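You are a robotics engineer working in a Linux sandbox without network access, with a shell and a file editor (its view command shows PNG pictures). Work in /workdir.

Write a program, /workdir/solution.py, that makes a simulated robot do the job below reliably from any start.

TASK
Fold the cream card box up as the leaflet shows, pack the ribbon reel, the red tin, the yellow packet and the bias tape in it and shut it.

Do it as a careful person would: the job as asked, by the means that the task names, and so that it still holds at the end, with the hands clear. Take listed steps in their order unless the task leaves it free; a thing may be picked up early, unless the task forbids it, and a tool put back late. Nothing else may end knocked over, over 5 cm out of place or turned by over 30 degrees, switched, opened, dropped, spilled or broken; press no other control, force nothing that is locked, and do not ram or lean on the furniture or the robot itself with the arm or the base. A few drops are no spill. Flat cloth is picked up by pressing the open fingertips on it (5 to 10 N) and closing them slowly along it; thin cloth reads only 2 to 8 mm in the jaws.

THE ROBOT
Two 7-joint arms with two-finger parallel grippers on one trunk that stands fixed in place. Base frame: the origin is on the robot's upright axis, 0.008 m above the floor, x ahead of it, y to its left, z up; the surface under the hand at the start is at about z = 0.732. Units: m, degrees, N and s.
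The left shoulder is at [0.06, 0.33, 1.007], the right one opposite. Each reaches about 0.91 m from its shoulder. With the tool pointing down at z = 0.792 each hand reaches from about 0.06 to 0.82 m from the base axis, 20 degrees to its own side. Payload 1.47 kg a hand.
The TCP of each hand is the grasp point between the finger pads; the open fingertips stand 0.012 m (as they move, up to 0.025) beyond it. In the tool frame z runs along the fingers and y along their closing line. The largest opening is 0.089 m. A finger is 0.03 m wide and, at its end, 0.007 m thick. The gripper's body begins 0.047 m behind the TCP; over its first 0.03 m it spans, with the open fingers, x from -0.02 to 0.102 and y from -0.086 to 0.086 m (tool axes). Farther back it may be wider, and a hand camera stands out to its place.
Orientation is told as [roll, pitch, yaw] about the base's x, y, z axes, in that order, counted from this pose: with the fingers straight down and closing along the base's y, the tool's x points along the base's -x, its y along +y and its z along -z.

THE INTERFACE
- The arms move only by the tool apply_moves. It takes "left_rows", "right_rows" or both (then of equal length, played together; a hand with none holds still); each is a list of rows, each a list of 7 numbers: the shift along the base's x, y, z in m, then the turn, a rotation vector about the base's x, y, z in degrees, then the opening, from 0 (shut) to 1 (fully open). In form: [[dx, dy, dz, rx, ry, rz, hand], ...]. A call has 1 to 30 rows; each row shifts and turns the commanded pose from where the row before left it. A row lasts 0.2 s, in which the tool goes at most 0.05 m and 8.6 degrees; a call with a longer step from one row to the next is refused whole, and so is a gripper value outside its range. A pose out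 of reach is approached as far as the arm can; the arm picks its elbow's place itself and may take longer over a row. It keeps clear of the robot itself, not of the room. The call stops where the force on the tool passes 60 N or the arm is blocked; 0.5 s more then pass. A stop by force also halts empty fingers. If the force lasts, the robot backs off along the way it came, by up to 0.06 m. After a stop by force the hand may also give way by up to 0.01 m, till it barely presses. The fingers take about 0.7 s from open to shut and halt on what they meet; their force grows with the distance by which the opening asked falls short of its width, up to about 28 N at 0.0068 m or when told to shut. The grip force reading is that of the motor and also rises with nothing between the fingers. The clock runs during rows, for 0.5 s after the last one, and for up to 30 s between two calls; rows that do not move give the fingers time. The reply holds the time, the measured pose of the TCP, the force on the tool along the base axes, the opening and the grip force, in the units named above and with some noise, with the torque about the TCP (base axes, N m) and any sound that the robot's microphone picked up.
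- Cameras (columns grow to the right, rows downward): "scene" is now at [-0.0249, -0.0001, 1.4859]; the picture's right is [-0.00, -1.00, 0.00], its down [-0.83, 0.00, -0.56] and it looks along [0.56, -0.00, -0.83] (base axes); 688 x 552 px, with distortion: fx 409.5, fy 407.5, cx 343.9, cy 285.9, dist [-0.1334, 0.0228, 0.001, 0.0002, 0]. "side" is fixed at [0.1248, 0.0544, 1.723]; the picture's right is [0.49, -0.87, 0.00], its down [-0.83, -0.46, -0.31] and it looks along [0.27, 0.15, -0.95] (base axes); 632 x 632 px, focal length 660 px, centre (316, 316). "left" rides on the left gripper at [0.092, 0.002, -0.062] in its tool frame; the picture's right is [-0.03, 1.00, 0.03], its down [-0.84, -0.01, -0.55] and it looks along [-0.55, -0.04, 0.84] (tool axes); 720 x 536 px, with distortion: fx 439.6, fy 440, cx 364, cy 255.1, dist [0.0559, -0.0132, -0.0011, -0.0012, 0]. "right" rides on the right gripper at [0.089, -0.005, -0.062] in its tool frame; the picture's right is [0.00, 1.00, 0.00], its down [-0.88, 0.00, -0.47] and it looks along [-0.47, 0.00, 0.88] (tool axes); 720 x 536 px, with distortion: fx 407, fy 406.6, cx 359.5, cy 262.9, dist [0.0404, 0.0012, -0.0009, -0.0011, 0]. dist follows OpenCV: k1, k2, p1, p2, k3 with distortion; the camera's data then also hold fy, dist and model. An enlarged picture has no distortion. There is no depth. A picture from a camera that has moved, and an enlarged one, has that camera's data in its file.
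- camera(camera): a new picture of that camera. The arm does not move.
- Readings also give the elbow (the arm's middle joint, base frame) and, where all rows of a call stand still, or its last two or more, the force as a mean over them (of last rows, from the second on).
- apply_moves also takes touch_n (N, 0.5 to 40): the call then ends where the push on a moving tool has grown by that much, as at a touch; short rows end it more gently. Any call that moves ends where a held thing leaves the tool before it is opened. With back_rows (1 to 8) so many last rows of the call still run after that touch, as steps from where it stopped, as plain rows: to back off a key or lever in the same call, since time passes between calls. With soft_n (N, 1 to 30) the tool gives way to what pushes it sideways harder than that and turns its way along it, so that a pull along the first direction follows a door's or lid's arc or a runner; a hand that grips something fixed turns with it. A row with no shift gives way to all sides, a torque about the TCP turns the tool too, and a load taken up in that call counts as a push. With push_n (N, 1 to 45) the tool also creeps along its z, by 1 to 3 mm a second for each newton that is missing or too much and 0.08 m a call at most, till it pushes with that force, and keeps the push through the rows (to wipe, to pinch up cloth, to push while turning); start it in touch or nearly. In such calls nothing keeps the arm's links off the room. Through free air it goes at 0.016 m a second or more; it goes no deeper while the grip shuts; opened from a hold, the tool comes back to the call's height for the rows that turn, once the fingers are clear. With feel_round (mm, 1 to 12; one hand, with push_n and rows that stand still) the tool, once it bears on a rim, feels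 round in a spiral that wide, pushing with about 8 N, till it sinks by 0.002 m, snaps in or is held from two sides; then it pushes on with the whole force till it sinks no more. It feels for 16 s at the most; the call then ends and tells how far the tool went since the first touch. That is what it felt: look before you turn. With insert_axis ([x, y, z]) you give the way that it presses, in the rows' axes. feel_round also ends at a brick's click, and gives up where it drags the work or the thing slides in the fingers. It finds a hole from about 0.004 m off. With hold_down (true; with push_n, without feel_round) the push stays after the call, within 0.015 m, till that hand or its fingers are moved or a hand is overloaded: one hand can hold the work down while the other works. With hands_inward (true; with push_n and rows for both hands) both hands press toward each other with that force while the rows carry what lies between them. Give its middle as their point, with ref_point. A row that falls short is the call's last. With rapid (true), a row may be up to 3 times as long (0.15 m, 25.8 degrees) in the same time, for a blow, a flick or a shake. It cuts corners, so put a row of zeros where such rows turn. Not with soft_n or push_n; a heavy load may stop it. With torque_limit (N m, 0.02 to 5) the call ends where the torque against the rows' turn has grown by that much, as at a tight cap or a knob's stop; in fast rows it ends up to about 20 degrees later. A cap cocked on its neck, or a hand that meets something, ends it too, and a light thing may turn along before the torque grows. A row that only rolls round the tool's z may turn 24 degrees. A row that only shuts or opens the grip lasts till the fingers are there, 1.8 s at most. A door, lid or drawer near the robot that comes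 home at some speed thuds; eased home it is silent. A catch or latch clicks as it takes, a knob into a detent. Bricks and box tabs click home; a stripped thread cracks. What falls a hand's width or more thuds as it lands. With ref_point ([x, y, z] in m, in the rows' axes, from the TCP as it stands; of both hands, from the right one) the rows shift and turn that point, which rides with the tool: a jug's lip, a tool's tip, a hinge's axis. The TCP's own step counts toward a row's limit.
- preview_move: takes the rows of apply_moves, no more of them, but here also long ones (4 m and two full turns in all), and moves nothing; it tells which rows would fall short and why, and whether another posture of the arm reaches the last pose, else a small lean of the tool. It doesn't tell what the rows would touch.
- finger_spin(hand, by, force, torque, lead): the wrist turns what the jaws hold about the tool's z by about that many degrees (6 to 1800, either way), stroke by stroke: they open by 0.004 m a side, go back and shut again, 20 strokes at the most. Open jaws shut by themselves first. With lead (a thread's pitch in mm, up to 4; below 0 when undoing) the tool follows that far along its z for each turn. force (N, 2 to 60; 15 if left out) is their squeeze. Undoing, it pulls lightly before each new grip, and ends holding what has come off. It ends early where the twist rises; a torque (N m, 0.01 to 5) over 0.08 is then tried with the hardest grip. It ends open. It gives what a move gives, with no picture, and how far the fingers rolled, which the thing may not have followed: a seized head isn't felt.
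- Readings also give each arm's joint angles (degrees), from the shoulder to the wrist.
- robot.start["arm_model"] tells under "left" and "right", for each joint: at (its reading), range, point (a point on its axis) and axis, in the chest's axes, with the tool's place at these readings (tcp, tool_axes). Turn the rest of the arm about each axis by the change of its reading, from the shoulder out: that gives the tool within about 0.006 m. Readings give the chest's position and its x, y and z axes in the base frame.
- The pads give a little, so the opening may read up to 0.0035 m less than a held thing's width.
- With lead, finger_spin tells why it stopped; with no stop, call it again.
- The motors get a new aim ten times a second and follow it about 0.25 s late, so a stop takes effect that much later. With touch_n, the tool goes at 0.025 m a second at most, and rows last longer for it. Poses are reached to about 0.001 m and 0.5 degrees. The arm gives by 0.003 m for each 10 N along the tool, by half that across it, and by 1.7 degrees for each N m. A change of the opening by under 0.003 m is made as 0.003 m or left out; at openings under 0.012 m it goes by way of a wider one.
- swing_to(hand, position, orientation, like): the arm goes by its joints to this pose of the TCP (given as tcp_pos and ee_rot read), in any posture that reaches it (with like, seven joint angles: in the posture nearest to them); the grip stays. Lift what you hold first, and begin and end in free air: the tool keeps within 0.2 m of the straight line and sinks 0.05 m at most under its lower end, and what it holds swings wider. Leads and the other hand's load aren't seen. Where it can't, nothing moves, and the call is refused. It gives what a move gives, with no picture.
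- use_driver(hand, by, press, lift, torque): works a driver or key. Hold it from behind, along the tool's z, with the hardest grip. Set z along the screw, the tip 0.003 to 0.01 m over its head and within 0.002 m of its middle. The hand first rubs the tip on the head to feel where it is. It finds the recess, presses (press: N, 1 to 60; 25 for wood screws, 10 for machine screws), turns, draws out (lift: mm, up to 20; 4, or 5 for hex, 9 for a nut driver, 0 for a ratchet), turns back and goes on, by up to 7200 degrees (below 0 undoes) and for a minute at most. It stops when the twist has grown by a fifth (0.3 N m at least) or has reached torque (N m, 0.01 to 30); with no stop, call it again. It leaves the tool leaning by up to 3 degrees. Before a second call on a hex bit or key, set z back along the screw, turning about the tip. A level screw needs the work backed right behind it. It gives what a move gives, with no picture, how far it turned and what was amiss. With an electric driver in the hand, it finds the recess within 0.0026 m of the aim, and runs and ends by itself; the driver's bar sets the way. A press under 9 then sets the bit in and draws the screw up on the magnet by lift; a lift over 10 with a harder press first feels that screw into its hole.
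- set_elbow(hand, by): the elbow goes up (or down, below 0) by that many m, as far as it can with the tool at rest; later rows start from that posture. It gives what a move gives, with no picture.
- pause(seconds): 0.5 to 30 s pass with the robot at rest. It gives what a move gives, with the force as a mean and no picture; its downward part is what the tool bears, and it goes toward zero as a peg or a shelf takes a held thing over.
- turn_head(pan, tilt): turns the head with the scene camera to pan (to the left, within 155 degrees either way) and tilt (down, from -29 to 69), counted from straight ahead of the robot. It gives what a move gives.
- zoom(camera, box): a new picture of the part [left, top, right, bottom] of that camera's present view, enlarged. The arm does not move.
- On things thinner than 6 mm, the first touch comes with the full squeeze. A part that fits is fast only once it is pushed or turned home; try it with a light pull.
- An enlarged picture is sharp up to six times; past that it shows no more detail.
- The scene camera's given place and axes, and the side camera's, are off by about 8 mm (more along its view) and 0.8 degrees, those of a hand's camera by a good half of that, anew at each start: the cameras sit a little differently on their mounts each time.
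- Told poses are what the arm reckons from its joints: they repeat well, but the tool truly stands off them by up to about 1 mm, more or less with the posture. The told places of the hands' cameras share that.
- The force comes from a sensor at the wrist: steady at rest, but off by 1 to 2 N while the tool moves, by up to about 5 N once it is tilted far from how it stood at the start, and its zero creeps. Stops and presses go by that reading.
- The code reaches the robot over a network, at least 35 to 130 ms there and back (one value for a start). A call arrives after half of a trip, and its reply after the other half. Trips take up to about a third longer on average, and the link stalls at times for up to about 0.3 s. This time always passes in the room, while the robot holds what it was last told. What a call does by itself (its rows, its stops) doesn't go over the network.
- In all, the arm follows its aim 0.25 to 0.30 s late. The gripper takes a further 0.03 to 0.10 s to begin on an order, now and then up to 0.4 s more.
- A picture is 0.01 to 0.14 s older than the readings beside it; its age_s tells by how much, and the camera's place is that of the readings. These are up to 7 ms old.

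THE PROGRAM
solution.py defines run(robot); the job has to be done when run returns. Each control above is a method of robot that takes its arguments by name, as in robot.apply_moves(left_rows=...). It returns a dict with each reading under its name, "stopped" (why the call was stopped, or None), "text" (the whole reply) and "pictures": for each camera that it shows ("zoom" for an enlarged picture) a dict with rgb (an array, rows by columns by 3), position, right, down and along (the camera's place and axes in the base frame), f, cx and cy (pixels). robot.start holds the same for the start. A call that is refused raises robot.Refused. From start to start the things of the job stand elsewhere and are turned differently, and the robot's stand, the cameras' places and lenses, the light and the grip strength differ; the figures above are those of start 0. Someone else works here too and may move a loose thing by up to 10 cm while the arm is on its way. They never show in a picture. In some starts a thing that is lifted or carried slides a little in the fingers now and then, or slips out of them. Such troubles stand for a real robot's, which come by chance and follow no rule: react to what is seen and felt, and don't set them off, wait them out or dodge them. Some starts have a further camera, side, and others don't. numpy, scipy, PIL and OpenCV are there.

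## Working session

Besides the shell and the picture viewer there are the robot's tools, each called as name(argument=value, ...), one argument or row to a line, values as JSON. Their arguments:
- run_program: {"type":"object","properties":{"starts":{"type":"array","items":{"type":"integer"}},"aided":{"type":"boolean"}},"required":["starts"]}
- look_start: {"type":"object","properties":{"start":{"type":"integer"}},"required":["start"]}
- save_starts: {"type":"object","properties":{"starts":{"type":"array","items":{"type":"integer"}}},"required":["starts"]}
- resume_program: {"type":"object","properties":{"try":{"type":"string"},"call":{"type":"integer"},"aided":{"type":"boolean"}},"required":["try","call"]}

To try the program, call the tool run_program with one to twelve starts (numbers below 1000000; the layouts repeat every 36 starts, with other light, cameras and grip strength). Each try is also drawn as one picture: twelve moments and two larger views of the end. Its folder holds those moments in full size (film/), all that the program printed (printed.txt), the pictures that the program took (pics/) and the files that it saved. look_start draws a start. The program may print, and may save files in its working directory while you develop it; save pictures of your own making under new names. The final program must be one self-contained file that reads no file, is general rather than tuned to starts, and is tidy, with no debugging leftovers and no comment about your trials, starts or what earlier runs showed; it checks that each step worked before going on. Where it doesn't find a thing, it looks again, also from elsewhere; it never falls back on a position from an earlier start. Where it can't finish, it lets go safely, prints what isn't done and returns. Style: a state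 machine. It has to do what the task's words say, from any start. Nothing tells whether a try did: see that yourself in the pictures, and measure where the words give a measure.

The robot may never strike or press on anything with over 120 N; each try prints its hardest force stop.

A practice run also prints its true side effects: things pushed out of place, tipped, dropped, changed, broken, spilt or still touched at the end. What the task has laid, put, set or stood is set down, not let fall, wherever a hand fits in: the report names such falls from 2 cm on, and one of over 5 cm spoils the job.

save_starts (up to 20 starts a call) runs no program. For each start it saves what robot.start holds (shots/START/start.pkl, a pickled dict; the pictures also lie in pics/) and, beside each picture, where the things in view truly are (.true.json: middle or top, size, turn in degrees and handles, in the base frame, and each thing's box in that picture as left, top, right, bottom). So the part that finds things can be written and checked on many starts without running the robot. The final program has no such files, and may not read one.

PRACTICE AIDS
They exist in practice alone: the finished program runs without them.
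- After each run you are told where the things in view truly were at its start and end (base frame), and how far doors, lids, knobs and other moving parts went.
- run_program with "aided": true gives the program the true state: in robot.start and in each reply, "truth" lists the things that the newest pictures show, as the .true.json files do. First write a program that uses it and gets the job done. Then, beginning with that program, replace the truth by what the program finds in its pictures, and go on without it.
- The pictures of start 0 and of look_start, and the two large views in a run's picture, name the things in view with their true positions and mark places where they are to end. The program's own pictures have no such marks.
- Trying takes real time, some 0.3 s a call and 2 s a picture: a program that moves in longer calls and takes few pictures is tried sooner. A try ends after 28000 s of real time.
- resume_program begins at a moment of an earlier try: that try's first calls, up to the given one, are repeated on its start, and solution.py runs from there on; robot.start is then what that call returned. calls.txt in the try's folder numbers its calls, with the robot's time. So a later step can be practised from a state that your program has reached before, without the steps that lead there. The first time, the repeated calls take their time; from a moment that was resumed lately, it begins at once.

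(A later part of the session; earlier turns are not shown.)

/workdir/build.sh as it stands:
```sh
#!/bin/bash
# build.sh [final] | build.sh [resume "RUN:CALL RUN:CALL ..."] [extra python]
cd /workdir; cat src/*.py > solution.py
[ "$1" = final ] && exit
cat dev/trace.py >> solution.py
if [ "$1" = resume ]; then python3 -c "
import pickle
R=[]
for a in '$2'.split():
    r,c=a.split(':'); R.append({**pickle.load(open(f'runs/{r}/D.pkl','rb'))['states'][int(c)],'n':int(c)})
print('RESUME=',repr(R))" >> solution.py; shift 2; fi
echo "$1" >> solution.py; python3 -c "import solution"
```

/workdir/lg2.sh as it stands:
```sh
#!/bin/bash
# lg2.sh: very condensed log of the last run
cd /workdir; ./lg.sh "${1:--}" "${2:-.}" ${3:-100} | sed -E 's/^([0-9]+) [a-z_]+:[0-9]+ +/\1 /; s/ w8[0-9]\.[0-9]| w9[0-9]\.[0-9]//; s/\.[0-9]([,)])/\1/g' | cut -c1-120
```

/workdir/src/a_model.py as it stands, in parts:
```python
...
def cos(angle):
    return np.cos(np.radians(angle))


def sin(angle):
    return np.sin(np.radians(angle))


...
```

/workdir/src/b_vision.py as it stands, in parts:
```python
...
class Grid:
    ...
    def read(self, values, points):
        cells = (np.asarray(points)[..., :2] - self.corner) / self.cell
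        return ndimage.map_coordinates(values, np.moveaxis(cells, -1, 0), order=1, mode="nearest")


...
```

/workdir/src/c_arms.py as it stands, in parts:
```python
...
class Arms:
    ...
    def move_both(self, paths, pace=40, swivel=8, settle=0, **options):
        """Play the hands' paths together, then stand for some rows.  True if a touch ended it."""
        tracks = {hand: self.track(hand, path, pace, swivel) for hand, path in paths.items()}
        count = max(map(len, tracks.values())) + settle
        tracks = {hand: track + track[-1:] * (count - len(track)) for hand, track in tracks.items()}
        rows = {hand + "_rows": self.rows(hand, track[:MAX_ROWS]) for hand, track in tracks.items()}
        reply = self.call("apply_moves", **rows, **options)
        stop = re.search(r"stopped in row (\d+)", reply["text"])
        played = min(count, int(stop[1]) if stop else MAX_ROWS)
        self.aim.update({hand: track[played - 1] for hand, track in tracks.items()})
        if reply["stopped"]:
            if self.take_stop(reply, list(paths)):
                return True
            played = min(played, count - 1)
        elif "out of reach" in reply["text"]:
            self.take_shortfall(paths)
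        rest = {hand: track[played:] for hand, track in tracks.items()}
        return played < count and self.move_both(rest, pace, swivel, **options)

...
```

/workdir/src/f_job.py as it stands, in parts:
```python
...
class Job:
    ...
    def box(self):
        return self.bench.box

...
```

```bash
cd /workdir && grep -l "meet the robot" runs/1[0-3]*/log.txt; grep -h "meet the robot" runs/1[0-3]*/log.txt | cut -c1-70; grep -E "choose_place" runs/135_*/log.txt; grep -n "STAGE\b" -A3 src/d_plan.py | head -30; grep -n "def choose_place" -A32 src/d_plan.py; ./lg2.sh 135_start1016 "== place_blank" 42; ./lg2.sh 135_start1006 "== inner_wall" 22
```

```text
runs/108_start217/log.txt
runs/113_start230/log.txt
runs/135_start1016/log.txt
111 travel:678  l(-138.5,133.0,54.6) w0.0 F(0.0,0.2,0.2) !!left hand o
168 travel:678  r(33.4,-226.2,61.6) w88.8 F(0.2,-0.0,0.1) !!right hand
86 travel:678  l(-137.8,133.2,23.2) w0.0 F(0.2,0.0,-0.2) !!left hand o
runs/135_start1006/log.txt:  # choose_place 413,151,731,13
runs/135_start1006/log.txt:  # choose_place 460,50,731,15
runs/135_start1006/log.txt:  # choose_place 460,50,731,15
runs/135_start1016/log.txt:  # choose_place 400,180,739,5
runs/135_start1016/log.txt:  # choose_place 380,50,739,-10
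runs/135_start1016/log.txt:  # choose_place 396,183,739,19
runs/135_start1016/log.txt:  # choose_place 380,50,739,-10
runs/135_start1016/log.txt:  # choose_place 380,50,739,-10
runs/135_start1031/log.txt:  # choose_place 490,170,749,0
runs/135_start1031/log.txt:  # choose_place 510,10,749,15
runs/135_start1031/log.txt:  # choose_place 490,40,749,20
runs/135_start1036/log.txt:  # choose_place 510,140,738,5
runs/135_start1036/log.txt:  # choose_place 490,30,738,15
runs/135_start1036/log.txt:  # choose_place 480,20,738,10
runs/135_start1040/log.txt:  # choose_place 481,97,739,9
runs/135_start1040/log.txt:  # choose_place 470,30,739,10
runs/135_start1040/log.txt:  # choose_place 470,30,739,10
runs/135_start1045/log.txt:  # choose_place 360,110,734,5
runs/135_start1045/log.txt:  # choose_place 440,20,734,5
runs/135_start1045/log.txt:  # choose_place 440,20,734,5
10:TRAY_STAGE = Stage(
11-    card=[(143, -142, 158), (100, -212, 0), (130, 0, 335)],
12-    work=[(165, -160, 160), (100, -205, 0), (35, -228, 0)],
13-    reaches=[(RIGHT, (86, -48), -90, 690), (RIGHT, (0, -30), -90, 640), (RIGHT, (-86, -48), -90, 690),
--
18:LID_STAGE = Stage(
19-    card=[(95, -110, 135), (130, 135, 335)],
20-    work=[(190, 110, 280), (35, 0, 355)],
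21-    reaches=[(RIGHT, (0, 168), -90, 650), (LEFT, (90, 214), 90, 690), (LEFT, (-90, 214), 90, 690),
45:def choose_place(stage, box, room, items):
46-    """Where the box should lie for a stage: in reach, on the table, with little to clear away."""
47-    grid = np.mgrid[330:700:10, -150:300:10, -45:46:5].reshape(3, -1)
48-    x, y, yaw = np.c_[(box.x, box.y, box.yaw), grid]
49-
50-    def spot(u, v):
51-        return np.stack([x + u * cos(yaw) - v * sin(yaw), y + u * sin(yaw) + v * cos(yaw), 0 * x], -1)
52-
53-    fault = sum(np.maximum(margin - WORKSPACE.read(room, spot(*point)), 0)
54-                for point, margin in stage.supports)
55-    fault += np.maximum(20 - abs(WORKSPACE.read(room, spot(*stage.brink))), 0)
56-    for hand, point, facing, reach in stage.reaches:
57-        distance = span(spot(*point) - SHOULDER[hand])
58-        fault += abs(distance - np.clip(distance, MIN_REACH, reach))
59-        fault += 5 * np.maximum(abs(wrist_twist(hand, spot(*point), yaw + facing)) - MAX_TWIST, 0)
60-    slide = np.hypot(x - box.x, y - box.y) + 2 * abs(yaw - box.yaw)
61-    cost = 10 * fault + 0.3 * slide + 40 * (slide > 0) + abs(yaw - 5)
62-    for item in items:
63-        cost += 40 * (clearance(stage, box, (x, y, box.z, yaw), item.centre) < item.length / 2 + 8)
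64-    best = cost.argmin()
65-    return Frame(x[best], y[best], box.z, yaw[best])
66-
67-
68-def choose_parking(item, others, room, clear):
69-    """A free spot on the table for an item; clear tells each cell's distance from the box's way."""
70-    cells = WORKSPACE.points(item.centre[2])
71-    distance = span(cells - SHOULDER[RIGHT])
72-    fault = np.maximum(item.length / 2 + 25 - clear, 0) + 3 * np.maximum(60 - room, 0)
73-    fault += abs(distance - np.clip(distance, MIN_REACH, UPRIGHT_REACH - 20))
74-    for other in others:
75-        fault += np.maximum((item.length + other.length) / 2 + 35 - span(cells - other.centre), 0)
76-    cost = 20 * fault + span(cells - item.centre)
77-    return cells[np.unravel_index(cost.argmin(), cost.shape)]
runs/135_start1016
== place_blank call 16 t 36.5
  # choose_place 400,180,739,5
  # choose_place 380,50,739,-10
17 r(0,-200,129) w0.0 F(-0,0,-0) box(-0,-0,0,0)
  # sight_box 396,174,739,19.9 n265 share 1.00 doubt 0.4 err(-1,-0,0)
24 l(-122,90,8) F(0,0,0) r(-83,-145,2) w88.8 F(0,-2,3) box(-0,2,0,0)
25 l(-120,87,16) F(0,0,0) r(-82,-141,4) w88.8 F(-0,-0,-0) box(0,5,-0,0)
26 l(-119,84,25) F(0,0,-0) r(-82,-138,5) w88.8 F(-0,0,0) box(-0,6,-0,0)
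Setback in laying the blank within reach: the blank is not between the pads.
27 l(-119,105,254) F(0,0,0) box(0,6,-0,0)
28 r(-82,-157,247) F(-0,-0,-0)
  # sight_box 396,182,739,19.5 n296 share 0.89 doubt 0.8 err(-1,-1,-0)
== place_blank call 31 t 68.6
  # choose_place 396,183,739,19
  # choose_place 380,50,739,-10
== sides call 31 t 68.6
32 r(0,-199,130) w0.0 F(-0,-0,-0) box(-1,-1,-0,0)
  # sight_box 394,182,739,19.4 n265 share 1.00 doubt 0.4 err(-0,-1,-0)
35 r(-0,-30,109) w0.0 F(-0,-0,-0) box(-0,-1,-0,0)
37 r(-1,-30,10) w0.0 F(-2,-3,17) box(0,-0,-0,0)
38 r(-1,-30,10) w0.0 F(-1,-3,33)
39 r(-1,-30,10) w0.0 F(-0,-0,35)
  # sight_box 395,182,739,19.5 n233 share 0.88 doubt 0.5 err(-0,-0,-0)
44 l(95,16,2) F(1,0,1)
45 r(-2,-30,10) w0.0 F(-4,1,34)
46 r(-1,-30,10) w0.0 F(-7,0,35)
47 l(92,16,1) F(15,1,1) box(-1,-1,0,0)
48 l(92,17,1) F(15,1,1)
49 l(75,16,40) F(11,1,6) Sr=48
50 l(100,15,20) F(0,0,0) Sr=20
51 l(39,15,46) F(3,-1,-0) Sr=93
52 l(8,15,27) F(7,1,15) Sr=145 EFr=-22 EBr=-22
53 pause l(6,16,25) F(7,-0,10) r(-2,-30,10) w0.0 F(-8,-0,36) Sr=150 EFr=-43 EBr=-43
54 l(59,16,43) F(0,0,0) Sr=88 EFr=-19 EBr=-19
55 r(-2,-30,10) w0.0 F(-1,-0,36)
  # sight_box 394,182,739,20.1 n230 share 0.83 doubt 0.6 err(-1,-1,-0)
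  # measure_fold 89
60 l(-98,16,2) F(-2,1,6)
61 r(-1,-30,10) w0.0 F(4,-1,37)
62 r(-2,-30,10) w0.0 F(8,0,35)
63 l(-94,16,1) F(-16,0,5)
64 l(-94,16,1) F(-15,0,6)
runs/135_start1006
== inner_wall call 117 t 253.0
120 r(28,-82,87) F(-3,-2,5) F=90 T=22 I=38
121 r(31,-46,49) F(1,3,1) EFr=89 F=87 T=78 I=64 box(0,-2,-0,0)
122 r(32,-56,45) F(1,3,0) F=89 T=91 I=71
123 l(-1,42,7) w0.0 F(-1,-5,38)
124 l(-2,42,7) w0.0 F(0,-5,37)
125 r(32,-63,46) F(1,11,2) T=74 I=97 box(-0,-3,-0,0)
126 r(31,-65,46) F(0,11,2) T=71 I=104
127 r(30,-65,39) F(-3,10,5) box(0,-3,-0,0)
128 r(30,-65,35) F(-4,12,12) I=106 box(0,-3,0,0)
129 r(31,-65,33) F(-2,12,41) Sl=88
130 r(32,-66,34) F(-0,15,8) box(0,-4,0,0)
131 r(31,-65,33) F(-4,11,43)
132 r(32,-66,34) F(-1,15,10)
133 r(32,-66,33) F(-5,12,43)
134 r(31,-64,35) F(0,-0,-0) box(1,-1,0,0) !!stopped in row 9 (right hand): the held thing left the tool; the commanded p
135 pause l(-1,43,8) w0.0 F(-0,0,4) r(31,-64,35) F(0,0,-0) box(2,-2,0,0)
136 l(-1,43,7) w0.0 F(0,-4,40)
137 r(31,-56,95) F(0,-0,-0) EFl=88 F=51 T=50 I=64 box(2,-1,0,0)
Setback in rolling the inner wall into its slots: the tabs did not click into their slots.
138 r(31,-76,249) F(-0,-0,0) box(1,-0,0,0)
139 l(-0,45,7) w0.0 F(-1,0,8) box(2,-0,0,0)
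```

```bash
cd /workdir && sed -n 1,48p runs/135_start1016/log.txt | cut -c1-200; sed -n 1,30p runs/135_start1016/calls.txt | sed 's/apply_moves/m/' | tr '\n' ';'; sed -n 1,10p src/d_plan.py; grep -n "MIN_REACH" src/*.py | head -2
```

```text
== survey call 0 t 0.0
1 stand_aside:691 swing_to box(-124.0,74.0,20.0,0.0)
2 stand_aside:691 swing_to
3 overview:858 camera
4 close_up:839 zoom box(-9.5,-13.5,-1.0,0.0)
5 travel:674  l(-30.3,50.0,106.1) w0.0 F(0.1,0.2,0.2)
6 travel:678  l(-30.6,50.3,35.2) w0.0 F(0.0,0.0,0.2)
7 feel_height:887  l(-30.5,49.8,10.0) w0.0 F(-1.1,-0.0,3.0) !touch
8 rise:669  l(-31.1,49.9,112.4) w0.0 F(-0.0,-0.1,0.2)
9 stand_aside:690  l(-20.8,179.6,263.8) w0.0 F(-0.0,0.2,0.3)
10 stand_aside:691 swing_to
11 travel:674  r(-28.5,-149.7,197.7) w88.8 F(-0.0,-0.1,0.2)
12 view_from:850 camera
13 travel:674  l(-30.1,150.0,196.5) w88.8 F(0.3,-0.1,0.3)
14 view_from:850 camera
15 travel:674  l(-30.0,129.5,196.7) w88.8 F(0.1,-0.0,0.2)
16 view_from:850 camera
  # sight_box 395.2,187.9,739.0,20.1 n305 share 0.90 doubt 0.5 err(-4.1,-13.3,-0.1)
  # sight_box 401.8,179.0,739.0,19.5 n316 share 0.96 doubt 0.3 err(-7.1,-2.8,0.5)
  # sight_box 401.1,172.3,739.0,19.8 n186 share 0.99 doubt 0.5 err(-4.3,3.3,0.2)
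  # sight_box 392.9,179.0,739.0,19.9 n267 share 1.00 doubt 0.5 err(1.2,-5.8,0.1)
  # calibrate 396.63,174.86,739.04,19.92,0.76
  # calibrate 396.65,174.83,739.04,19.93,0.60
  # calibrate 396.64,174.82,739.04,19.92,0.43
  # calibrate 396.62,174.84,739.04,19.92,0.33
  # calibrate 396.63,174.85,739.04,19.92,0.29
== place_blank call 16 t 36.5
  # choose_place 400,180,739,5
  # choose_place 380,50,739,-10
17 travel:674  r(0.3,-200.4,129.3) w0.0 F(-0.1,0.1,-0.1) box(-0.9,-0.6,0.1,0.0)
18 travel:674  l(0.3,129.9,176.5) w88.8 F(0.0,0.0,0.3)
19 view_from:850 camera
  # sight_box 396.8,174.8,739.0,19.9 n265 share 1.00 doubt 0.4 err(-1.0,-0.4,0.1)
20 travel:674  l(-123.1,98.6,116.9) w88.8 F(0.1,-0.0,0.4)
21 travel:678  l(-123.4,99.4,7.1) w88.8 F(0.2,0.2,0.3)
22 travel:674  r(-82.5,-152.9,117.8) w88.8 F(0.0,-0.2,-0.1)
23 travel:678  r(-82.6,-152.3,8.0) w88.8 F(0.1,-0.0,-0.1)
24 carry_blank:1471  l(-122.1,90.3,8.6) w88.8 F(0.2,0.1,0.2) r(-83.0,-145.0,2.6) w88.8 F(0.1,-2.4,3.6) box(-0.0,2.4,0.1,0.0)
25 carry_blank:1474  l(-120.7,87.5,16.9) w88.8 F(0.1,0.1,0.2) r(-82.6,-141.8,4.5) w88.8 F(-0.0,-0.1,-0.1) box(0.1,5.6,-0.9,0.0)
26 carry_blank:1474  l(-119.6,84.7,25.5) w88.8 F(0.1,0.1,-0.1) r(-82.6,-138.6,5.7) w88.8 F(-0.1,0.1,0.1) box(-0.5,6.8,-0.9,0.0)
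Setback in laying the blank within reach: the blank is not between the pads.
27 let_go:1076  l(-119.3,105.8,254.6) w88.8 F(0.3,0.1,0.1) box(0.4,6.5,-0.9,0.0)
28 let_go:1076  r(-82.1,-157.6,247.7) w88.8 F(-0.1,-0.1,-0.4)
29 stand_aside:691 swing_to
30 stand_aside:691 swing_to
31 overview:858 camera
  # sight_box 396.4,182.8,739.0,19.5 n296 share 0.89 doubt 0.8 err(-1.9,-1.2,-0.5)
== place_blank call 31 t 68.6
1 5.1 s swing_to;2 9.9 s swing_to;3 10.0 s camera;4 10.3 s zoom;5 13.2 s m;6 14.6 s m;7 17.3 s m;8 18.5 s m;9 20.7 s m;10 22.2 s swing_to;11 26.3 s m;12 26.3 s camera;13 31.2 s m;14 31.3 s camera;15 36.5 s m;16 36.6 s camera;17 39.4 s m;18 40.8 s m;19 40.8 s camera;20 44.5 s m;21 46.4 s m;22 50.0 s m;23 51.8 s m;24 54.9 s m;25 56.3 s m;26 57.7 s m;27 60.7 s m;28 63.9 s m;29 65.7 s swing_to;30 68.6 s swing_to;

# ---------------------------------------------------------------- planning the table

# Zones are lists of rectangles in the box frame: half width in u, least and greatest v.
# reaches: a hand, a point that it works at, its facing there, its greatest distance from the shoulder.
# supports: a point, and how far inside the free table top it has to lie.
# brink: a point that is pried at, on the table or beyond it, but not at its very edge.
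Stage = namedtuple("Stage", "card work reaches supports brink")
TRAY_STAGE = Stage(
src/d_plan.py:26:MIN_REACH, UPRIGHT_REACH = 270, 670
src/d_plan.py:58:        fault += abs(distance - np.clip(distance, MIN_REACH, reach))
```

```bash
cd /workdir && sed -n 10,44p src/d_plan.py; sed -n 140,270p src/f_job.py
```

```text
TRAY_STAGE = Stage(
    card=[(143, -142, 158), (100, -212, 0), (130, 0, 335)],
    work=[(165, -160, 160), (100, -205, 0), (35, -228, 0)],
    reaches=[(RIGHT, (86, -48), -90, 690), (RIGHT, (0, -30), -90, 640), (RIGHT, (-86, -48), -90, 690),
             (LEFT, (130, 40), 90, 690), (LEFT, (0, 45), 90, 640), (LEFT, (-100, 16), 90, 690)],
    supports=[((0, -60), 85), ((0, 60), 85), ((0, -138), 50), ((0, 200), 20),
              ((165, -160), 15), ((165, 0), 15), ((165, 160), 15), ((130, 280), 15), ((65, 335), 10)],
    brink=(-143, 16))
LID_STAGE = Stage(
    card=[(95, -110, 135), (130, 135, 335)],
    work=[(190, 110, 280), (35, 0, 355)],
    reaches=[(RIGHT, (0, 168), -90, 650), (LEFT, (90, 214), 90, 690), (LEFT, (-90, 214), 90, 690),
             (LEFT, (0, 380), 0, 690), (LEFT, (0, 0), 0, 690)],
    supports=[((0, -60), 85), ((0, 60), 85), ((0, 168), 60), ((0, 280), 30),
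              ((100, -90), 20), ((155, 140), 15), ((155, 280), 15), ((65, 355), 10)],
    brink=(-130, 214))
MIN_REACH, UPRIGHT_REACH = 270, 670


def outside(zone, place, points):
    """How far points lie outside a zone; place is x, y, z and yaw, each a number or an array."""
    x, y, _, yaw = place
    dx, dy = points[..., 0] - x, points[..., 1] - y
    u, v = dx * cos(yaw) + dy * sin(yaw), dy * cos(yaw) - dx * sin(yaw)
    return np.min([np.hypot(np.maximum(abs(u) - half, 0), v - np.clip(v, low, high))
                   for half, low, high in zone], axis=0)


def clearance(stage, box, place, points):
    """How clear points stay of sliding the box to a place and of working on it there."""
    way = [[a + share * (b - a) for a, b in zip(box, place)] for share in np.linspace(0, 1, 6)]
    return np.min([outside(stage.work, place, points)]
                  + [outside(stage.card, step, points) for step in way], axis=0)



    def pin(self, hand, v, lean, watch):
        """Hold the box with one hand while the other watches that it is where it should be."""
        self.bench.locate(OTHER[hand], watch)
        aimed_at = self.box.point((0, v, 0))
        self.hold(hand, v, lean, 18, CARD)
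        self.brace(hand, 36 * UP)
        self.bench.locate(OTHER[hand], watch)
        if span(self.box.point((0, v, 0)) - aimed_at) > 8:
            raise Setback("the box moved before it was held")

    def withdraw(self, hand, v):
        self.unload(hand)
        self.travel(hand, Tip(self.box, FACING[hand]).at((0, v, CLEAR_HEIGHT)))

    # ------------------------------------------------------------ folding

    def pry(self, hand, pad, hinge, outward, length, angle):
        """Push a pad on a flat panel's edge, toward its crease, and swing it up by friction.

        The crease then keeps the edge high enough for a finger to get under it.
        Where the pad slips off, it pushes harder.
        """
        def at(radius, height, push=0, support=0):
            return self.against(hand, pad.at(hinge + radius * outward + height * UP),
                                push * outward + support * UP)

        def swung(a):
            bend = min(a / 15, 1) * CREASE_TORQUE / length
            return at((length - 1) * cos(a), base + (length - 1) * sin(a),
                      extra + squeeze * cos(a) + bend * sin(a), squeeze * sin(a) - bend * cos(a))

        self.travel(hand, at(length + 6, 5))
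        for squeeze, load in ((15, 36), (18, 40), (21, 44)):
            self.arms.move(hand, [at(length + 6, 0, 0, 4), at(length + 2, 0, 1, 4)], pace=3)
            self.brace(OTHER[hand], load * UP - squeeze / 2 * outward)
            extra = 0
            for _ in range(2):
                self.arms.move(hand, [at(length - 1, 0, squeeze + extra, 4)], pace=3, settle=2)
                extra += np.clip(squeeze - self.force(hand) @ outward, -5, 5)
            base = pad.where(self.arms.pose(hand))[2]
            self.arms.move(hand, [swung(a) for a in range(0, angle + 1, 4)])
            lifted = self.force(hand) @ outward > 2
            self.arms.move(hand, [at((length + 3) * cos(0.8 * angle), (length + 3) * sin(0.8 * angle)),
                                  at(length + 6, length * sin(0.4 * angle))])
            if lifted:
                return
        raise Setback("the pad slips off the card's edge")

    def fold_up(self, name, along, length, overfold=None):
        """Stand a panel up with the left hand.  An overfold (angle, force) makes it stay upright."""
        panel = PANELS[name]
        outward = heading(panel.outward)
        facing = 0 if panel.outward == 90 else 90
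        hinge = np.array([*panel.hinge, 0]) + along * heading(facing)
        pad = Tip(self.box, facing, OPEN, 3 * outward, OPEN / 2 * sin(facing - panel.outward))
        pitch = 15 * heading(facing) if overfold else UPRIGHT
        lever = length - 12

        def at(radius, height, pitched=0):
            return pad.at(hinge + radius * outward + height * UP, lean=pad.lean + pitched * pitch)

        def on_face(a, gap=0):
            return at(lever * cos(a) + 1.5 * sin(a), 1.5 + gap + lever * sin(a) - 1.5 * cos(a), 1)

        if self.bench.folds.get(name, 0) < 15:
            self.pry(LEFT, pad, hinge, outward, length, 48)
        else:
            self.travel(LEFT, at(length + 6, 15))
        self.arms.move(LEFT, [at(length + 5, length * sin(18) - 12)]
                       + [at((length - 6) * cos(a), (length - 6) * sin(a) - 10) for a in (20, 30, 40)]
                       + [at(length * cos(a) - 3, length * sin(a) - 10.5, (a - 40) / 50)
                          for a in range(50, 91, 10)], settle=2)
        if self.force(LEFT) @ outward < 1.8:
            raise Setback("the panel did not come up")
        if overfold:
            top, press = overfold
            self.arms.move(LEFT, [self.against(LEFT, on_face(a), np.interp(a, (133, top), (5, press * self.effort))
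                                               * (sin(a) * outward - cos(a) * UP))
                                  for a in (100, 110, 120, 128, *np.linspace(134, top, 4))], settle=2)
            self.arms.call("pause", seconds=SET_TIME)
            self.arms.move(LEFT, [on_face(a, 2) for a in range(top, 59, -10)])
            self.brace(RIGHT, 36 * UP)
        else:
            self.arms.move(LEFT, [at(length, 35)])

    def fold_ear(self, hand, su, sv):
        """Sweep an ear round its corner and pinch it against its side, so that it stays in.

        That makes the side sag, so the outer finger stands it upright again.
        """
        tip = Tip(self.box, FACING[hand])

        def at(inward, beyond, opening, height=22):
            return tip.at((su * (86.5 - inward), sv * (78.2 + beyond), height), opening=opening)

        self.travel(hand, at(-52, 55, SHUT, 9))
        self.arms.move(hand, [at(44 * sin(a) - 14, 44 * cos(a) + 16, SHUT, 9 + 8 * sin(a))
                              for a in range(0, 79, 13)], pace=10, settle=2)
        self.arms.move(hand, [at(20, 25, 20), at(10, 25, 40)] + [at(0, 25, 60)] * 3 + [at(0, -30, 60)],
                       pace=10, settle=2)
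        self.arms.move(hand, [at(0, -30, opening) for opening in (45, 30, 20, 12)], settle=2)
        self.arms.move(hand, [at(0, -30, opening) for opening in (30, 45, 60, 80, 80)]
                       + [at(36, -30, 80, 40), at(40, -30, 80, 40)], pace=8, settle=2)
        self.arms.move(hand, [at(34, -30, 80, 42), at(34, -30, 80, 100)], pace=20)

    def survey(self):
        self.bench.survey()
        return State.PLACE_BLANK

    def place_blank(self):
        place = self.make_room(TRAY_STAGE, LID_STAGE)
        if place != self.box:
            self.withdraw(RIGHT, -200)
            self.bench.locate(LEFT, 130)
            self.carry_blank(place)
            self.bench.locate(LEFT, 130)
            self.check_place(place)
        return State.SIDES

    def sides(self):
        self.withdraw(RIGHT, -200)
        self.pin(RIGHT, -30, 29, watch=130)
        for su in (FAR, NEAR):
            if self.bench.folds.get(("side", su), 0) < 80:
                self.fold_up(("side", su), 16, 53.2, overfold=(146, 17))
                self.bench.folds.update({("ear", su, sv): EAR_SPLAY for sv in (BACK, FRONT)})
                self.bench.check_fold(("side", su), 80, LEFT, 130)
        return State.BACK_EARS

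    def back_ears(self):
```

```bash
cd /workdir && python3 - <<'E'
import glob,re,numpy as np
R=[]
for f in sorted(glob.glob('runs/1[0-3]*/log.txt')):
    L=open(f).read().split('\n'); box=None
    for i,l in enumerate(L):
        m=re.search(r'sight_box ([-\d.,]+)',l)
        if m: box=list(map(float,m[1].split(',')))
        if 'carry_blank' in l and 'carry_blank' not in L[i-1] and box:
            a=np.radians(box[3]); p=np.array([box[0]-123*np.cos(a)-94*np.sin(a),box[1]-123*np.sin(a)+94*np.cos(a)])
            j=i
            while 'carry_blank' in L[j]: j+=1
            z=re.search(r'l\(([-\d.,]+)\)',l)
            R.append((np.hypot(*(p-(60,330))),f[5:-8],z and z[1].split(',')[2],'FAIL' if 'Setback' in L[j] else 'ok'))
print(len(R),sum(r[3]=='FAIL' for r in R))
for r in sorted(R):
    if r[0]<275 or r[3]=='FAIL': print('%.0f'%r[0],*r[1:])
E
```

```text
35 1
218 135_start1016 8.6 FAIL
218 108_start219 2.1 ok
220 113_start224 2.1 ok
221 113_start222 2.6 ok
230 108_start216 2.1 ok
231 108_start217 2.4 ok
231 122_start1045 2.1 ok
231 135_start1045 2.5 ok
251 102_start209 2.5 ok
```

```bash
cd /workdir && ./build.sh final && python3 -c "import solution" && awk 'length>120' solution.py | wc -l && md5sum solution.py && cp solution.py bak/final_v3.py && rm -rf bak/src136 && cp -r src bak/src136; diff bak/final_v2.py solution.py | grep -c '^[<>]'; grep -nE "open\(|pickle|truth|imwrite|\.save|debug|trial|start [0-9]" solution.py
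```

```text
0
88b636cdd8f666ab15e3608ac494ca92  solution.py
14
```

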